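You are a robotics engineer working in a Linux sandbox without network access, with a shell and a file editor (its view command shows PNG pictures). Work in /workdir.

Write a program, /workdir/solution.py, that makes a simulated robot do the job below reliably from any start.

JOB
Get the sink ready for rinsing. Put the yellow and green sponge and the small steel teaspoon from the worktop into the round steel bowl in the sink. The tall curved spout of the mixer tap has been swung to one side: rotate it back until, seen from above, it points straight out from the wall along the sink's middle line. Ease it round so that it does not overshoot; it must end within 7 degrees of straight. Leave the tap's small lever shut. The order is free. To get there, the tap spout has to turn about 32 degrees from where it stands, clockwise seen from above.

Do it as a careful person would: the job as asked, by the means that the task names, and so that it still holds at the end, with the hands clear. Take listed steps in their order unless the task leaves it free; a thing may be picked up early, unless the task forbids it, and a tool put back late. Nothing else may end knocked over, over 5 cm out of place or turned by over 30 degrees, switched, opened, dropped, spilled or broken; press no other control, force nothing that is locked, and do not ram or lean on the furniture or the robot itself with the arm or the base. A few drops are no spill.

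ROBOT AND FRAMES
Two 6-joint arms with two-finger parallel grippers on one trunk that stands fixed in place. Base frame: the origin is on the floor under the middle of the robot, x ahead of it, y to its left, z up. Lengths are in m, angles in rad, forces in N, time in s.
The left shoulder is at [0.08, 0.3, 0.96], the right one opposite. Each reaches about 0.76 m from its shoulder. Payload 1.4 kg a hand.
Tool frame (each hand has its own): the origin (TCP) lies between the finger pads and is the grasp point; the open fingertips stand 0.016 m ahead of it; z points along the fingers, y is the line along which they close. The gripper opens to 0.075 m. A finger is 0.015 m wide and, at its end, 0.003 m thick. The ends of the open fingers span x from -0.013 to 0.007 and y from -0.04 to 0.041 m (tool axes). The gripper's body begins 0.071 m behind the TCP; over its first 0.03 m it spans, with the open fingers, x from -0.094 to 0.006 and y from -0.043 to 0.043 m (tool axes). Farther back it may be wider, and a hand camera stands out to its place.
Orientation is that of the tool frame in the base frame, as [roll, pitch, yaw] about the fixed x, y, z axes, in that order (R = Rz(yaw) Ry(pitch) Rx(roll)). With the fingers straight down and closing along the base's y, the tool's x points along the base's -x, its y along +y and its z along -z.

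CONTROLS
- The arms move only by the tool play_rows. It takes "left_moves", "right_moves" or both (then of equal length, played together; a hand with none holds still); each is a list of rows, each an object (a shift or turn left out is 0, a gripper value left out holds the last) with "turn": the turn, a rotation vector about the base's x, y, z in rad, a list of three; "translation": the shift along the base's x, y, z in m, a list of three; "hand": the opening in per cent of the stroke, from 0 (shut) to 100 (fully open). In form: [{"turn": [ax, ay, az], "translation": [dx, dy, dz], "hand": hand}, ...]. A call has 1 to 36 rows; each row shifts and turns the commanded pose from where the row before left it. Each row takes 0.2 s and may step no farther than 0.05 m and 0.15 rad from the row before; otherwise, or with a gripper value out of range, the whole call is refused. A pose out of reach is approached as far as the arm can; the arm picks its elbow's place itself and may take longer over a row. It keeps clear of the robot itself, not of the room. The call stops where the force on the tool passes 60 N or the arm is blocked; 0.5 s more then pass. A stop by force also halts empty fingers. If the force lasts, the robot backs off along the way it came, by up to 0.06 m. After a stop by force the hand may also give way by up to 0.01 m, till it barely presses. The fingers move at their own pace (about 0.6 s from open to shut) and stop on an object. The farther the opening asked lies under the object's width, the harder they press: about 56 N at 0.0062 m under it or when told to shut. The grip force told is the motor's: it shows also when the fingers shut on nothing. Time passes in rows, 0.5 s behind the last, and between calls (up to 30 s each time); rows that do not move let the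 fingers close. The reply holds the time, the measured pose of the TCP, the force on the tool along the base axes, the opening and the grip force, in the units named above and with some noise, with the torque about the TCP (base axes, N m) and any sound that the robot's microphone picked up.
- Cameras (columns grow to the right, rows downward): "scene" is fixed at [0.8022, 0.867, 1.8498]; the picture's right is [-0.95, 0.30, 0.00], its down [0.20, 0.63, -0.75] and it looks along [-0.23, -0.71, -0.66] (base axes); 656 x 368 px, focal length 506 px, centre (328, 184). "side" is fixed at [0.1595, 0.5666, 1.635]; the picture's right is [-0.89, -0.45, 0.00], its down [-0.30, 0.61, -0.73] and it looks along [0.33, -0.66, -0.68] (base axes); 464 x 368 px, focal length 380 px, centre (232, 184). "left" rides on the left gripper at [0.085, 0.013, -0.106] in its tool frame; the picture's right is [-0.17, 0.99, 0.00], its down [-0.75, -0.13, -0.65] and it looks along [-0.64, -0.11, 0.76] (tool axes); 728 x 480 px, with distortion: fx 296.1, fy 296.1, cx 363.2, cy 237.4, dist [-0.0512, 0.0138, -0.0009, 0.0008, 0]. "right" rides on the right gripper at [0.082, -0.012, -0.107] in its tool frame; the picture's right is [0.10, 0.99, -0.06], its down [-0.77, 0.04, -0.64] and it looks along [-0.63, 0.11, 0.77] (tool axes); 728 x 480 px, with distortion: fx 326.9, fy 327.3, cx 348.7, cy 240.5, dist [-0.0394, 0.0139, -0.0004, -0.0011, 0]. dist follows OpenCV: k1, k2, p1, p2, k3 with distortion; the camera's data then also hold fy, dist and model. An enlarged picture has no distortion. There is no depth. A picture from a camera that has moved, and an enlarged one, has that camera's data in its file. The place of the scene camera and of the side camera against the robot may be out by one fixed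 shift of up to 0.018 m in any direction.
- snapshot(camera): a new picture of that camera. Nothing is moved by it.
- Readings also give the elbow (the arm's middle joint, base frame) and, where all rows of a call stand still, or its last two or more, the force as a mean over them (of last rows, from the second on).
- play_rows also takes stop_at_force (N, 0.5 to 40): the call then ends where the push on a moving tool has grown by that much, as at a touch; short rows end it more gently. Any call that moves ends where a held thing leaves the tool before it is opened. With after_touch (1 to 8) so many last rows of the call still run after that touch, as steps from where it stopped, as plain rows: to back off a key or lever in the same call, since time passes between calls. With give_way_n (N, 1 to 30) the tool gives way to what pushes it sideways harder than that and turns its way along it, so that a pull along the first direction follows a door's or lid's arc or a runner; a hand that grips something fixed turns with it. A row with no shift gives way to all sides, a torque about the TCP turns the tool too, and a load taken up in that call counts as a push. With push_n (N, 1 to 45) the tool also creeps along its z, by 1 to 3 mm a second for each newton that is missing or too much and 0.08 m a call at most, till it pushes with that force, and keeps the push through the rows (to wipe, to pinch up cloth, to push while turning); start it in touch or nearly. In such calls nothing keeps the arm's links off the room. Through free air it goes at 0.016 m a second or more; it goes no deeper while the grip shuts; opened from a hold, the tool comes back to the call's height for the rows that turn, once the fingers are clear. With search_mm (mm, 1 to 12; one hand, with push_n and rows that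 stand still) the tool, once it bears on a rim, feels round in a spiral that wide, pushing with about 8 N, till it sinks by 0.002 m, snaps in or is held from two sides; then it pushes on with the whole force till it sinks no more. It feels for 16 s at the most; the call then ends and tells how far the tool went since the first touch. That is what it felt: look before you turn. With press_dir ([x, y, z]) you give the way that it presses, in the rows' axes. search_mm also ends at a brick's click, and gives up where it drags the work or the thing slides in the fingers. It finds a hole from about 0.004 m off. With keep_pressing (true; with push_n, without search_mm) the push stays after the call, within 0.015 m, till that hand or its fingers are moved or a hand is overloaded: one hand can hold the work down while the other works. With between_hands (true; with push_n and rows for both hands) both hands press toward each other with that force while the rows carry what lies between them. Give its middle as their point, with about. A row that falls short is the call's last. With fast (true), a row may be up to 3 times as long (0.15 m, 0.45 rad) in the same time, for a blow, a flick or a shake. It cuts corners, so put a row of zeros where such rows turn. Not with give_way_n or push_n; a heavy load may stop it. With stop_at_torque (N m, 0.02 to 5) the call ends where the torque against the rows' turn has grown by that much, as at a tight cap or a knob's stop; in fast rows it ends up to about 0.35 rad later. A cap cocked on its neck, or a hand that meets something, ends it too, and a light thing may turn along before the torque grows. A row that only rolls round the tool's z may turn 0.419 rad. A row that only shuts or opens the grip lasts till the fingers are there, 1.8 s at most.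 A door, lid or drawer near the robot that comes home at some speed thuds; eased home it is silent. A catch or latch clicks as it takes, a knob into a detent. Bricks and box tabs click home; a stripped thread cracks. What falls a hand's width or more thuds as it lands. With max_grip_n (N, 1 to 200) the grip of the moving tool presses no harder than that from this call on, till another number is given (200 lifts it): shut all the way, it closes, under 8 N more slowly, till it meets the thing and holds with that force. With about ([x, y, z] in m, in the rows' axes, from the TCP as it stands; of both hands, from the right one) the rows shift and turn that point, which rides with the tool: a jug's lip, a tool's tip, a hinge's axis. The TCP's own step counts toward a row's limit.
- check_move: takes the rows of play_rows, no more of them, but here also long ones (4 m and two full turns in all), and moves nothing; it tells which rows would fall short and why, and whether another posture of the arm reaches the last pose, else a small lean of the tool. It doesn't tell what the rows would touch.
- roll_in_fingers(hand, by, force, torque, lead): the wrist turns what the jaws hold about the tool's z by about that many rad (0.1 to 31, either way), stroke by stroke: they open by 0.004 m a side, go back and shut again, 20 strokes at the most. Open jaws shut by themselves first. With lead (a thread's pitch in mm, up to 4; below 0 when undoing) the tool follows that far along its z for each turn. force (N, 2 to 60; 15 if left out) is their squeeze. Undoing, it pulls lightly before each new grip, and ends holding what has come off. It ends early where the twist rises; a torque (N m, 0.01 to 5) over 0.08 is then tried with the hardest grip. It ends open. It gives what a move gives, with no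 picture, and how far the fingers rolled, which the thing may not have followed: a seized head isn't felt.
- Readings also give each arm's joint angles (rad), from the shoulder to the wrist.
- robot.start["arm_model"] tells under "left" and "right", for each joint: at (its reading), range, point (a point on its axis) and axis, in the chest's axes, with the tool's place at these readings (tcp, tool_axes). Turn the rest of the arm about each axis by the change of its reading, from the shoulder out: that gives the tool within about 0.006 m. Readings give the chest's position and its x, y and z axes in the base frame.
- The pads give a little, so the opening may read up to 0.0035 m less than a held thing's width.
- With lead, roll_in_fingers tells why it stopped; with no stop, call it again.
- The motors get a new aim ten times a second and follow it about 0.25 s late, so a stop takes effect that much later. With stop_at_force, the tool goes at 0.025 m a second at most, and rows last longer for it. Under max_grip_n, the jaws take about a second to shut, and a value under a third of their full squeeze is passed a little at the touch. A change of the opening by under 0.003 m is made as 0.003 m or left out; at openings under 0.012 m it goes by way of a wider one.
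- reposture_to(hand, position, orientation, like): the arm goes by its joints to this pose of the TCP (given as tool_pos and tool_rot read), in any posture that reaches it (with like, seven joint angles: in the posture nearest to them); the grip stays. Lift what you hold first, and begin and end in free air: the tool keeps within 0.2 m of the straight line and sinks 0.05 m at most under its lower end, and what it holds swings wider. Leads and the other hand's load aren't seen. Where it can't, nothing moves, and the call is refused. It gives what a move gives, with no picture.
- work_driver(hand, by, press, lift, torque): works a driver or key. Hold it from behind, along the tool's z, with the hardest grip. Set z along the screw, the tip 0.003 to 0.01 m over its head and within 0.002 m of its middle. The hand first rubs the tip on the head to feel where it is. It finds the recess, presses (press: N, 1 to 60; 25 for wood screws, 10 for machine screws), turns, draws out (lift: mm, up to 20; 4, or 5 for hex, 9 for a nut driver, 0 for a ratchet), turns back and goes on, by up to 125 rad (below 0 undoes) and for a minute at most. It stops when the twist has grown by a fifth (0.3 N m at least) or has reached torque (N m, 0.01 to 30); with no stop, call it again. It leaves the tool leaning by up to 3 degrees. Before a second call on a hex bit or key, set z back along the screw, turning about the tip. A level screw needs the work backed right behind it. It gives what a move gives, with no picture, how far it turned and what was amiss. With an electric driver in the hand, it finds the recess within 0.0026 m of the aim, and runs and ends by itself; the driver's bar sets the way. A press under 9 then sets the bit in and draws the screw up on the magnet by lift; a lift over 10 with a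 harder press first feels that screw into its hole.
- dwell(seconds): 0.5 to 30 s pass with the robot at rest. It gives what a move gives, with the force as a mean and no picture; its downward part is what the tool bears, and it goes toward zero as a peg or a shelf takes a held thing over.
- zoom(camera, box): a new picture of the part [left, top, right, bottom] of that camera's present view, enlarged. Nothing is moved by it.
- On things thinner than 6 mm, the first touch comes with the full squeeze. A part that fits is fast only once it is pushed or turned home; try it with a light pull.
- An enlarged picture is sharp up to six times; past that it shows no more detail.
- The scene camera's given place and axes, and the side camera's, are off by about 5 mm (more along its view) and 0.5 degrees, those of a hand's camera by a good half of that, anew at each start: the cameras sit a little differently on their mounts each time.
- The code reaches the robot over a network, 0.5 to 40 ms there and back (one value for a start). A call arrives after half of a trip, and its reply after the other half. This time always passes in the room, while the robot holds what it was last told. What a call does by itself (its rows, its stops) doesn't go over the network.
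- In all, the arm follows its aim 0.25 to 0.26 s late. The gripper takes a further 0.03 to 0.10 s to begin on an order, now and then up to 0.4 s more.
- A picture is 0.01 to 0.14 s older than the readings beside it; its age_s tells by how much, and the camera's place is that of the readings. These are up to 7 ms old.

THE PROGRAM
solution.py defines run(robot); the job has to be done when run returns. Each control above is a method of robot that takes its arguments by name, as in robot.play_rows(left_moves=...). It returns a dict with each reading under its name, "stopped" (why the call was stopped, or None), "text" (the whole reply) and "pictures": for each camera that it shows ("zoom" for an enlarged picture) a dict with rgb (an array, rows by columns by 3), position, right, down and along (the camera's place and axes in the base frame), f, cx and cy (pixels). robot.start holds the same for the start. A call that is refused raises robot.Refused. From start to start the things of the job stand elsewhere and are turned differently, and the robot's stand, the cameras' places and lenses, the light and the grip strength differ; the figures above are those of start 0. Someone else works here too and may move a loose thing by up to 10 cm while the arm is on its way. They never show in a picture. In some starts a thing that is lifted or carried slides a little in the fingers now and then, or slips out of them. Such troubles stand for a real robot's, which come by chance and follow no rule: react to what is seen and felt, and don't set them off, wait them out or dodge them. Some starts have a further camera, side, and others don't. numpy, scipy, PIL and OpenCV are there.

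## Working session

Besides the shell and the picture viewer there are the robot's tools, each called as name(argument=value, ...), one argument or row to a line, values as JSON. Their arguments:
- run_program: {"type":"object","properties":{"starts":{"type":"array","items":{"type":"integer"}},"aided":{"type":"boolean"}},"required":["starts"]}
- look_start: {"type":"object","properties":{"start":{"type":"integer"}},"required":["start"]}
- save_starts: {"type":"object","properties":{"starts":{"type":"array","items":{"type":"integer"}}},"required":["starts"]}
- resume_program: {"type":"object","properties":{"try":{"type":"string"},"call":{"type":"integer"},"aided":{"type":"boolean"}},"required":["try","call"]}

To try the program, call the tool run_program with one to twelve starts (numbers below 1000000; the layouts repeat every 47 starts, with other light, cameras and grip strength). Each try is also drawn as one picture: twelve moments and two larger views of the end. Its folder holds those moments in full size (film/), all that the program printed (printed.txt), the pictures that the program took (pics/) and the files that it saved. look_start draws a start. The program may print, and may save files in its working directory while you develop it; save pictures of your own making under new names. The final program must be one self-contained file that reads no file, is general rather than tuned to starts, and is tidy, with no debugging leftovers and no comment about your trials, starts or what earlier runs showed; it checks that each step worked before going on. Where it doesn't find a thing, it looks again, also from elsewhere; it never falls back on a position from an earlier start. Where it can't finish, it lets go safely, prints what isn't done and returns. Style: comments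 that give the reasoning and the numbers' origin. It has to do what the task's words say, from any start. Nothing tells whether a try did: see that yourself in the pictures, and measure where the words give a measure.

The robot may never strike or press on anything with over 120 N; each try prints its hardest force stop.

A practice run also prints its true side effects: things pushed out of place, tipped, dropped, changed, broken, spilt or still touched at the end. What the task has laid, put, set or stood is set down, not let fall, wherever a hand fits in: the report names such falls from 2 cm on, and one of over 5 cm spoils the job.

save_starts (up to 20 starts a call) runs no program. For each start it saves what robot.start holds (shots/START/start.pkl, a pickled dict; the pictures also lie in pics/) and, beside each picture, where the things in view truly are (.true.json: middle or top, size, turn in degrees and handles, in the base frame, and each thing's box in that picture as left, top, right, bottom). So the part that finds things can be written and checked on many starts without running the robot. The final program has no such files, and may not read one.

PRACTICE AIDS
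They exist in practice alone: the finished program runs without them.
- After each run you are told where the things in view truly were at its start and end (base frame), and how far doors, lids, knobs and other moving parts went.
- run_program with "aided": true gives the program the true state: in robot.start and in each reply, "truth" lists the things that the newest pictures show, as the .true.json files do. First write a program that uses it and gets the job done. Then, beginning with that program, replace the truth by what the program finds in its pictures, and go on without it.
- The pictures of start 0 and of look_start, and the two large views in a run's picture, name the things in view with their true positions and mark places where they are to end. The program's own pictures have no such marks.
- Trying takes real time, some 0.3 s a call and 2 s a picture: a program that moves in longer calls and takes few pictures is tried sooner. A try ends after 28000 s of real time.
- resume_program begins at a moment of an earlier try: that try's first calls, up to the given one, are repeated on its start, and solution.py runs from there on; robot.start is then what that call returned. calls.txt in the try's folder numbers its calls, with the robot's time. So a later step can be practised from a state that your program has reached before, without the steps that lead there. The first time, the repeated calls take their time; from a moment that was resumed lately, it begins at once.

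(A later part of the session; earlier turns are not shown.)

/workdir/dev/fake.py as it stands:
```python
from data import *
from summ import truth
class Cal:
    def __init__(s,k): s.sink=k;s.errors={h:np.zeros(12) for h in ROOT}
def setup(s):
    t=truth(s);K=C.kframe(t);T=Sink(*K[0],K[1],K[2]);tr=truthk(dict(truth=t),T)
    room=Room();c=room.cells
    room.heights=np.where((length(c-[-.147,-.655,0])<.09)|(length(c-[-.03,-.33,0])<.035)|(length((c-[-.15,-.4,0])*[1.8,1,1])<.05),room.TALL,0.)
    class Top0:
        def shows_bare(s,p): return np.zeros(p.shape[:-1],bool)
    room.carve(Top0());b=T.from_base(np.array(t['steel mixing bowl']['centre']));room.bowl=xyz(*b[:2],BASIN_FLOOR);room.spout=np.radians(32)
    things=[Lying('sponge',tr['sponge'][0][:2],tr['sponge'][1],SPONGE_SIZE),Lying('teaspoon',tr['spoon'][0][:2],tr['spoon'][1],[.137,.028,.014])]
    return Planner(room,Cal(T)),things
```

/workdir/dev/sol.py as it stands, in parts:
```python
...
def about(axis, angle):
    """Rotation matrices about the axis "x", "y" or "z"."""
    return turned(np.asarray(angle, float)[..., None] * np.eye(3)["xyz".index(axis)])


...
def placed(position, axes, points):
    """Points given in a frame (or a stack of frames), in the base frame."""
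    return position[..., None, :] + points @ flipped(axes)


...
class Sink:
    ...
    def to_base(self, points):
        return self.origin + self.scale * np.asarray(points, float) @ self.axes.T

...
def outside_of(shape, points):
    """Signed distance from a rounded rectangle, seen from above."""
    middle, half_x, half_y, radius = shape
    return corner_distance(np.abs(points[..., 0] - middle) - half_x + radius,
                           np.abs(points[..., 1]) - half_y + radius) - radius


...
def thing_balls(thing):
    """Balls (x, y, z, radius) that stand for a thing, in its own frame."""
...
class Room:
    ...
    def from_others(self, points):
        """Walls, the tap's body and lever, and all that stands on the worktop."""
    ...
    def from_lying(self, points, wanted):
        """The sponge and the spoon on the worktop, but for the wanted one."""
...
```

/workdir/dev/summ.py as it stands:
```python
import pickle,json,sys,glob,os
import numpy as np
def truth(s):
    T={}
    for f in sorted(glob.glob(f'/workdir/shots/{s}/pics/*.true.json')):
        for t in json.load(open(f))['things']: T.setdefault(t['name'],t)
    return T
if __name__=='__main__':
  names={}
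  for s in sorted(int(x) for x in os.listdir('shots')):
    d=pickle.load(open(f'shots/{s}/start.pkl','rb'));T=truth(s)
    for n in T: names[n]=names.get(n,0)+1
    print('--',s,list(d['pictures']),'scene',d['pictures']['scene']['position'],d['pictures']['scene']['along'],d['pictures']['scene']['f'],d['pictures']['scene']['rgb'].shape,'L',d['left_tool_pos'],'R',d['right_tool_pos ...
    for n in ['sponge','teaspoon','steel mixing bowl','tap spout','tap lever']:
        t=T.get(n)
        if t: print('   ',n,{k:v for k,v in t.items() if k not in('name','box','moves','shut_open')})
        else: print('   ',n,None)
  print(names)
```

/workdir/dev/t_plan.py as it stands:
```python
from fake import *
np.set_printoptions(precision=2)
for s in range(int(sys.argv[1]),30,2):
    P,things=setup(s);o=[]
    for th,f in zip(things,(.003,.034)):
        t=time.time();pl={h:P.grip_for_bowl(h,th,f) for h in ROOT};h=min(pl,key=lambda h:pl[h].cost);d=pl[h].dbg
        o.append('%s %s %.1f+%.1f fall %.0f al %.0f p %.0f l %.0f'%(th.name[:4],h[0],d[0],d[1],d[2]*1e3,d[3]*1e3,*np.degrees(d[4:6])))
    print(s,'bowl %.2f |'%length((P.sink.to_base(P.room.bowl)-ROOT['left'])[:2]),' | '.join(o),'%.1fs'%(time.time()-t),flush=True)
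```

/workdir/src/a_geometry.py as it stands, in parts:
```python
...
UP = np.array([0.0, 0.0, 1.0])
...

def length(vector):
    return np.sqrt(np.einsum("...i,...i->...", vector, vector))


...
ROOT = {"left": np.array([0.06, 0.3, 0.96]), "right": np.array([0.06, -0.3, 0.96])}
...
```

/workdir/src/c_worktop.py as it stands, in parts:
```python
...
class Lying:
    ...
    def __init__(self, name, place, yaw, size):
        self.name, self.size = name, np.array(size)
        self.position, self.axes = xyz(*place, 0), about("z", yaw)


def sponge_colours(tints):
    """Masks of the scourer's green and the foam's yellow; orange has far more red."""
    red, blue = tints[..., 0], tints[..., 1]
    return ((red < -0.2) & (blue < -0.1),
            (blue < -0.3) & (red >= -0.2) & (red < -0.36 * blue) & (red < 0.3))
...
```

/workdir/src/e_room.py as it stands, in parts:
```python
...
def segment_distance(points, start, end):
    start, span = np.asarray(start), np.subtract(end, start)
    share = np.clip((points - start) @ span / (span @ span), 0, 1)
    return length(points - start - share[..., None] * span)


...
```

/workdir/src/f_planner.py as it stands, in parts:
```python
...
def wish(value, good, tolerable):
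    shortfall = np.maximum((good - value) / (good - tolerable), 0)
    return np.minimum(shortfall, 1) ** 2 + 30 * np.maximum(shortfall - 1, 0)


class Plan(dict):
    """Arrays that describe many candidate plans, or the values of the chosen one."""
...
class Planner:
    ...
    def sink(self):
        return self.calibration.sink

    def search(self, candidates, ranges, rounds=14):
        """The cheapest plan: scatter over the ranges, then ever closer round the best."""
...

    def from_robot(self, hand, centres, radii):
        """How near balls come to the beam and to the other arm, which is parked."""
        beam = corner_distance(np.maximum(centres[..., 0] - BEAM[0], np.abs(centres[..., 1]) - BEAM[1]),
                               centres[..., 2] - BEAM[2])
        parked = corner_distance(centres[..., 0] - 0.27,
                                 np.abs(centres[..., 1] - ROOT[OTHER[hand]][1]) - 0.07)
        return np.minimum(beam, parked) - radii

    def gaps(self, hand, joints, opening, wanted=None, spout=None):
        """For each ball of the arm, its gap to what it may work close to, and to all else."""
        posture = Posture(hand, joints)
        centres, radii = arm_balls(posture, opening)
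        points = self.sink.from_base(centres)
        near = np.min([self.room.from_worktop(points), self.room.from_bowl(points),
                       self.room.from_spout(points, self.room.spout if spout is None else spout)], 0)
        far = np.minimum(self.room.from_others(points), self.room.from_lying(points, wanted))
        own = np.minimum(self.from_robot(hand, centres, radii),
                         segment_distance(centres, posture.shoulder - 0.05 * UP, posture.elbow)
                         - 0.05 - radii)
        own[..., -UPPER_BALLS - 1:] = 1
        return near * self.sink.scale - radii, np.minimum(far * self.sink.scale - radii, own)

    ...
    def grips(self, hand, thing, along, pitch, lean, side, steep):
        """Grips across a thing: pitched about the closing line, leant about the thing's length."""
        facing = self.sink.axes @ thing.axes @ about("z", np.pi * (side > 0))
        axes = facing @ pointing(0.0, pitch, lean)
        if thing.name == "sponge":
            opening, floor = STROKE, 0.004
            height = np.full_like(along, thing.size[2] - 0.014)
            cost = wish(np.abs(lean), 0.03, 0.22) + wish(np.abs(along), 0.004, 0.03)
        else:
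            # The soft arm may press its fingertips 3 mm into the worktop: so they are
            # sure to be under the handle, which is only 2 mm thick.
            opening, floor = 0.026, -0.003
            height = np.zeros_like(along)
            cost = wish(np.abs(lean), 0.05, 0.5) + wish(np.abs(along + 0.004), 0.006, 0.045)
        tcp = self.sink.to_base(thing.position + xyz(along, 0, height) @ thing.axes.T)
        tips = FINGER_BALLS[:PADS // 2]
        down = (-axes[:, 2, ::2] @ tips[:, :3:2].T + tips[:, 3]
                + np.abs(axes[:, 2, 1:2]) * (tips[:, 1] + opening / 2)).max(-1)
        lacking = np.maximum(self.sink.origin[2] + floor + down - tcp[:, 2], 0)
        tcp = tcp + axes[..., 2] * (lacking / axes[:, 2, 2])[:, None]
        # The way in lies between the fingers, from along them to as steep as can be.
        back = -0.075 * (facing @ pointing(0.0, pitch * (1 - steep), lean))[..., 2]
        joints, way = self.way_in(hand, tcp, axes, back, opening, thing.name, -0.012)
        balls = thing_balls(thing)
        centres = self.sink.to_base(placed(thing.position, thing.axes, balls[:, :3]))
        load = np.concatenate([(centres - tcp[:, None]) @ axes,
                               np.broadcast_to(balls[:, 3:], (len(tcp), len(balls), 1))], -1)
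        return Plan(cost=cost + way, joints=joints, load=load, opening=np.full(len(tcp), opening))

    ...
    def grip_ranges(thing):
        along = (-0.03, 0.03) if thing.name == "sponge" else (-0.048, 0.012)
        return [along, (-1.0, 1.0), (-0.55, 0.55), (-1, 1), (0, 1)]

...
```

```bash
cd /workdir && python3 - <<'EOF'
p='/workdir/src/e_room.py';s=open(p).read()
s=s.replace('''    start, span = np.asarray(start), np.subtract(end, start)
    share = np.clip((points - start) @ span / (span @ span), 0, 1)
    return length(points - start - share[..., None] * span)''','''    offsets, span = points - start, np.subtract(end, start)
    share = np.clip(dot(offsets, span) / dot(span, span), 0, 1)
    return length(offsets - share[..., None] * span)''')
open(p,'w').write(s)
p='/workdir/src/a_geometry.py';s=open(p).read()
s=s.replace('''def length(vector):
    return np.sqrt(np.einsum("...i,...i->...", vector, vector))''','''def dot(a, b):
    return np.einsum("...i,...i->...", a, b)


def length(vector):
    return np.sqrt(dot(vector, vector))''')
open(p,'w').write(s)
p='/workdir/src/f_planner.py';s=open(p).read()
s=s.replace('''        own = np.minimum(self.from_robot(hand, centres, radii),
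                         segment_distance(centres, posture.shoulder - 0.05 * UP, posture.elbow)
                         - 0.05 - radii)''','''        upper_arm = segment_distance(centres, ROOT[hand] - 0.04 * UP, posture.elbow[..., None, :])
        own = np.minimum(self.from_robot(hand, centres), upper_arm - 0.05) - radii''')
s=s.replace("def from_robot(self, hand, centres, radii):","def from_robot(self, hand, centres):").replace("return np.minimum(beam, parked) - radii","return np.minimum(beam, parked)")
open(p,'w').write(s)
EOF
cd dev; cat > par.sh <<'EOF'
export OMP_NUM_THREADS=1 OPENBLAS_NUM_THREADS=1; python3 $1 0 > a0.txt 2>&1 & (sleep 2; python3 $1 1 > a1.txt 2>&1); wait; if grep -q Traceback a0.txt; then tail -n 8 a0.txt; else cat a0.txt a1.txt | sort -n -s -k1,1; fi
EOF
bash par.sh t_plan.py
```

```text
0 bowl 0.59 | spon l 0.4+1.4 fall 15 al 19 p 45 l 5 | teas r 0.0+0.1 fall 2 al -12 p 18 l -7 4.0s
1 bowl 0.57 | spon l 26.4+2.0 fall 17 al -6 p 43 l 21 | teas l 0.0+0.0 fall 1 al 8 p 36 l -5 4.0s
2 bowl 0.61 | spon l 0.4+1.1 fall 13 al 16 p 37 l 7 | teas r 2.0+7.9 fall 32 al -48 p 43 l -28 3.9s
3 bowl 0.55 | spon l 0.7+1.6 fall 14 al 19 p 50 l -8 | teas r 1.3+8.9 fall 34 al -31 p 22 l 28 4.0s
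4 bowl 0.62 | spon l 1.6+1.6 fall 15 al 23 p 50 l -12 | teas r 0.9+4.6 fall 22 al -35 p 41 l 21 3.8s
5 bowl 0.58 | spon l 13.5+0.8 fall 11 al 24 p -14 l -16 | teas l 5.4+0.0 fall 2 al 12 p 45 l 31 3.9s
6 bowl 0.63 | spon l 0.7+1.5 fall 14 al 20 p 27 l -8 | teas l 4.5+0.1 fall 2 al -48 p 45 l 29 4.0s
7 bowl 0.69 | spon l 0.6+4.5 fall 24 al 22 p 18 l 6 | teas l 66.0+0.4 fall 7 al 12 p 53 l -32 4.1s
8 bowl 0.57 | spon l 31.3+0.8 fall 12 al -12 p -12 l 23 | teas l 0.0+0.0 fall 2 al -12 p 39 l -4 4.1s
9 bowl 0.60 | spon l 0.4+1.1 fall 13 al 17 p 42 l 5 | teas l 0.1+0.0 fall 0 al -19 p 42 l 5 4.2s
10 bowl 0.58 | spon l 1.0+0.6 fall 10 al 6 p 12 l -12 | teas l 0.6+0.0 fall 1 al -8 p 39 l 23 4.0s
11 bowl 0.57 | spon l 1.0+1.4 fall 13 al 25 p 46 l -8 | teas l 1.5+0.1 fall 4 al 6 p 38 l 29 4.0s
12 bowl 0.61 | spon l 0.9+1.4 fall 14 al 24 p 46 l 7 | teas l 0.1+0.1 fall 3 al 7 p 33 l -9 4.1s
13 bowl 0.65 | spon r 1.8+14.4 fall 45 al -30 p 8 l 11 | teas r 0.9+6.3 fall 28 al -33 p 22 l -22 4.1s
14 bowl 0.62 | spon l 1.4+1.4 fall 14 al 17 p 37 l -12 | teas r 0.7+1.0 fall 7 al -40 p 42 l -11 4.0s
15 bowl 0.57 | spon l 0.4+0.9 fall 11 al 16 p 36 l 6 | teas r 1.4+8.9 fall 35 al -36 p 12 l 28 4.3s
16 bowl 0.66 | spon r 2.3+11.4 fall 39 al 30 p 57 l 13 | teas r 0.5+3.3 fall 19 al -15 p 27 l -22 4.2s
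17 bowl 0.55 | spon l 0.3+1.0 fall 12 al 16 p 38 l -5 | teas l 0.5+0.0 fall -0 al -27 p 43 l -16 4.3s
18 bowl 0.64 | spon l 0.8+1.7 fall 15 al -17 p 33 l 10 | teas l 0.3+0.1 fall 4 al 8 p 45 l 15 4.2s
19 bowl 0.55 | spon l 0.5+1.5 fall 15 al 20 p 32 l 4 | teas l 22.2+0.7 fall 10 al -48 p 48 l -32 4.3s
20 bowl 0.62 | spon l 2.0+1.2 fall 13 al -24 p 48 l 12 | teas r 0.4+2.4 fall 13 al 1 p 33 l 20 4.2s
21 bowl 0.52 | spon r 1.2+45.3 fall 16 al 26 p 46 l -10 | teas l 1.0+0.0 fall 1 al 3 p 33 l -28 4.1s
22 bowl 0.61 | spon l 0.6+1.4 fall 14 al 12 p 12 l 10 | teas l 7.2+1.2 fall 14 al -48 p 46 l -32 4.1s
23 bowl 0.64 | spon r 2.1+9.6 fall 37 al 30 p 57 l 12 | teas l 0.2+0.1 fall 4 al 10 p 42 l 12 4.0s
24 bowl 0.68 | spon l 1.3+3.5 fall 20 al 25 p 55 l -10 | teas r 1.5+5.4 fall 27 al -48 p -13 l -22 4.2s
25 bowl 0.61 | spon l 35.6+0.6 fall 10 al -17 p 17 l 25 | teas l 1.3+0.0 fall 1 al -30 p 43 l 27 4.2s
26 bowl 0.66 | spon r 0.6+2.6 fall 17 al 19 p 18 l 7 | teas r 0.0+0.0 fall -0 al -11 p -4 l -6 4.4s
27 bowl 0.62 | spon r 0.1+42.8 fall 16 al -9 p 37 l 5 | teas l 0.1+0.0 fall 2 al 8 p 39 l 9 4.3s
28 bowl 0.58 | spon l 0.7+1.0 fall 12 al 22 p 34 l 7 | teas l 31.3+0.8 fall 10 al 10 p 57 l 26 4.3s
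29 bowl 0.60 | spon l 6.8+1.5 fall 15 al -30 p 57 l 14 | teas l 1.7+0.0 fall 3 al -40 p 56 l 24 4.2s
```

```bash
cd /workdir && python3 - <<'EOF'
p='/workdir/src/f_planner.py';s=open(p).read()
s=s.replace("tcp = self.sink.to_base(thing.position + xyz(along, 0, height) @ thing.axes.T)","tcp = self.sink.to_base(thing.position + along[:, None] * thing.axes[..., 0] + xyz(0, 0, height))")
s+='''
    def grip_for_relay(self, hand, thing, next_hand):
        """The best way to lay the thing where and as the next hand can take it well."""
        def candidates(x, y, turn, *numbers):
            laid = thing.moved(xyz(x, y, 0), about("z", turn) @ thing.axes)
            grips = self.grips(hand, thing, *numbers[:5])
            downs = self.grips(hand, laid, *numbers[:5])
            spots = placed(laid.position, laid.axes, thing_balls(thing)[:, :3])
            room = np.min([spots[..., 0] - FRONT_EDGE, outside_of(SINK_RIM, spots),
                           self.room.from_others(spots), self.room.from_lying(spots, thing.name)], 0)
            cost = (grips.cost + downs.way + self.grips(next_hand, laid, *numbers[5:]).cost
                    + wish(room.min(-1), 0.03, 0.012) + length(laid.position - thing.position))
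            return Plan(grips, cost=cost, down=downs.joints, dbg=xyz(grips.cost, cost-grips.cost, 0, *numbers))

        spot = [(FRONT_EDGE, -0.25), (-0.6, -SINK_RIM[2]), (-2.0, 2.0)]
        return self.search(candidates, spot + 2 * self.grip_ranges(thing), rounds=24)
'''
s=s.replace("return Plan(cost=cost + way, joints=joints,","return Plan(cost=cost + way, way=way, joints=joints,")
open(p,'w').write(s)
p='/workdir/src/c_worktop.py';s=open(p).read()
s=s.replace('''        self.position, self.axes = xyz(*place, 0), about("z", yaw)
''','''        self.position, self.axes = xyz(*place, 0), about("z", yaw)

    def moved(self, position, axes):
        thing = copy.copy(self)
        thing.position, thing.axes = position, axes
        return thing
''')
open(p,'w').write(s)
EOF
cd dev; cat > t_plan2.py <<'EOF'
from fake import *
np.set_printoptions(precision=2)
L=[(s,0) for s in (1,5,8,13,16,21,23,25,27,29)]+[(s,1) for s in (2,3,4,5,6,7,13,15,19,22,24,28)]
for s,i in L[int(sys.argv[1])::2]:
    P,things=setup(s);th=things[i];nx=min(ROOT,key=lambda h:length(P.sink.to_base(P.room.bowl)-ROOT[h]))
    t=time.time();pl={h:P.grip_for_relay(h,th,nx) for h in ROOT};h=min(pl,key=lambda h:pl[h].cost);d=pl[h].dbg
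    print(s,'%s %s>%s %.1f+%.1f al %.0f p %.0f l %.0f'%(th.name[:4],h[0],nx[0],d[0],d[1],d[3]*1e3,*np.degrees(d[4:6])),'dist',np.array([length((P.sink.to_base(th.position)-ROOT[h])[:2]) for h in ROOT]),'%.1fs'%(time.time()-t),flush=True)
EOF
bash par.sh t_plan2.py
```

```text
1 spon r>l 0.0+0.0 al -4 p 33 l -0 dist [0.61 0.35] 6.3s
2 teas r>l 0.0+0.1 al -10 p 41 l -3 dist [0.78 0.59] 6.0s
3 teas r>l 0.0+0.1 al 2 p 40 l 1 dist [0.79 0.54] 6.0s
4 teas r>l 0.0+0.1 al -4 p 38 l -1 dist [0.78 0.58] 6.1s
5 spon r>l 0.0+0.0 al 0 p 17 l 1 dist [0.55 0.39] 6.1s
5 teas r>l 0.0+0.1 al -8 p -16 l 9 dist [0.7  0.53] 6.3s
6 teas r>l 0.0+0.1 al 1 p 12 l -5 dist [0.73 0.47] 6.3s
7 teas r>l 0.0+0.1 al 0 p 40 l -3 dist [0.69 0.54] 6.2s
8 spon r>l 0.0+0.0 al 4 p 57 l 2 dist [0.59 0.66] 5.9s
13 teas r>l 0.0+0.1 al -10 p 28 l -3 dist [0.8  0.48] 6.1s
13 spon r>l 0.0+0.0 al -0 p 13 l -1 dist [0.65 0.36] 5.9s
15 teas r>l 0.0+0.1 al -9 p 31 l 1 dist [0.81 0.53] 6.2s
16 spon r>l 0.0+0.0 al -4 p 4 l -1 dist [0.68 0.36] 5.9s
19 teas r>l 0.0+0.1 al -8 p 32 l 0 dist [0.76 0.5 ] 6.0s
21 spon r>l 0.0+0.1 al -2 p 34 l 1 dist [0.68 0.5 ] 5.9s
22 teas l>l 7.2+0.4 al -48 p 46 l -32 dist [0.75 0.73] 6.1s
23 spon r>l 0.0+0.0 al 3 p 24 l 2 dist [0.62 0.32] 6.1s
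24 teas r>l 0.2+0.1 al -8 p -9 l 14 dist [0.77 0.5 ] 6.0s
25 spon r>l 0.0+0.0 al -1 p 12 l -1 dist [0.6 0.4] 5.9s
27 spon r>l 0.0+0.1 al -4 p 11 l 0 dist [0.73 0.41] 6.1s
28 teas r>l 0.1+0.1 al -10 p 41 l 11 dist [0.75 0.52] 6.1s
29 spon r>l 0.0+0.0 al 3 p 32 l -1 dist [0.62 0.49] 6.1s
```

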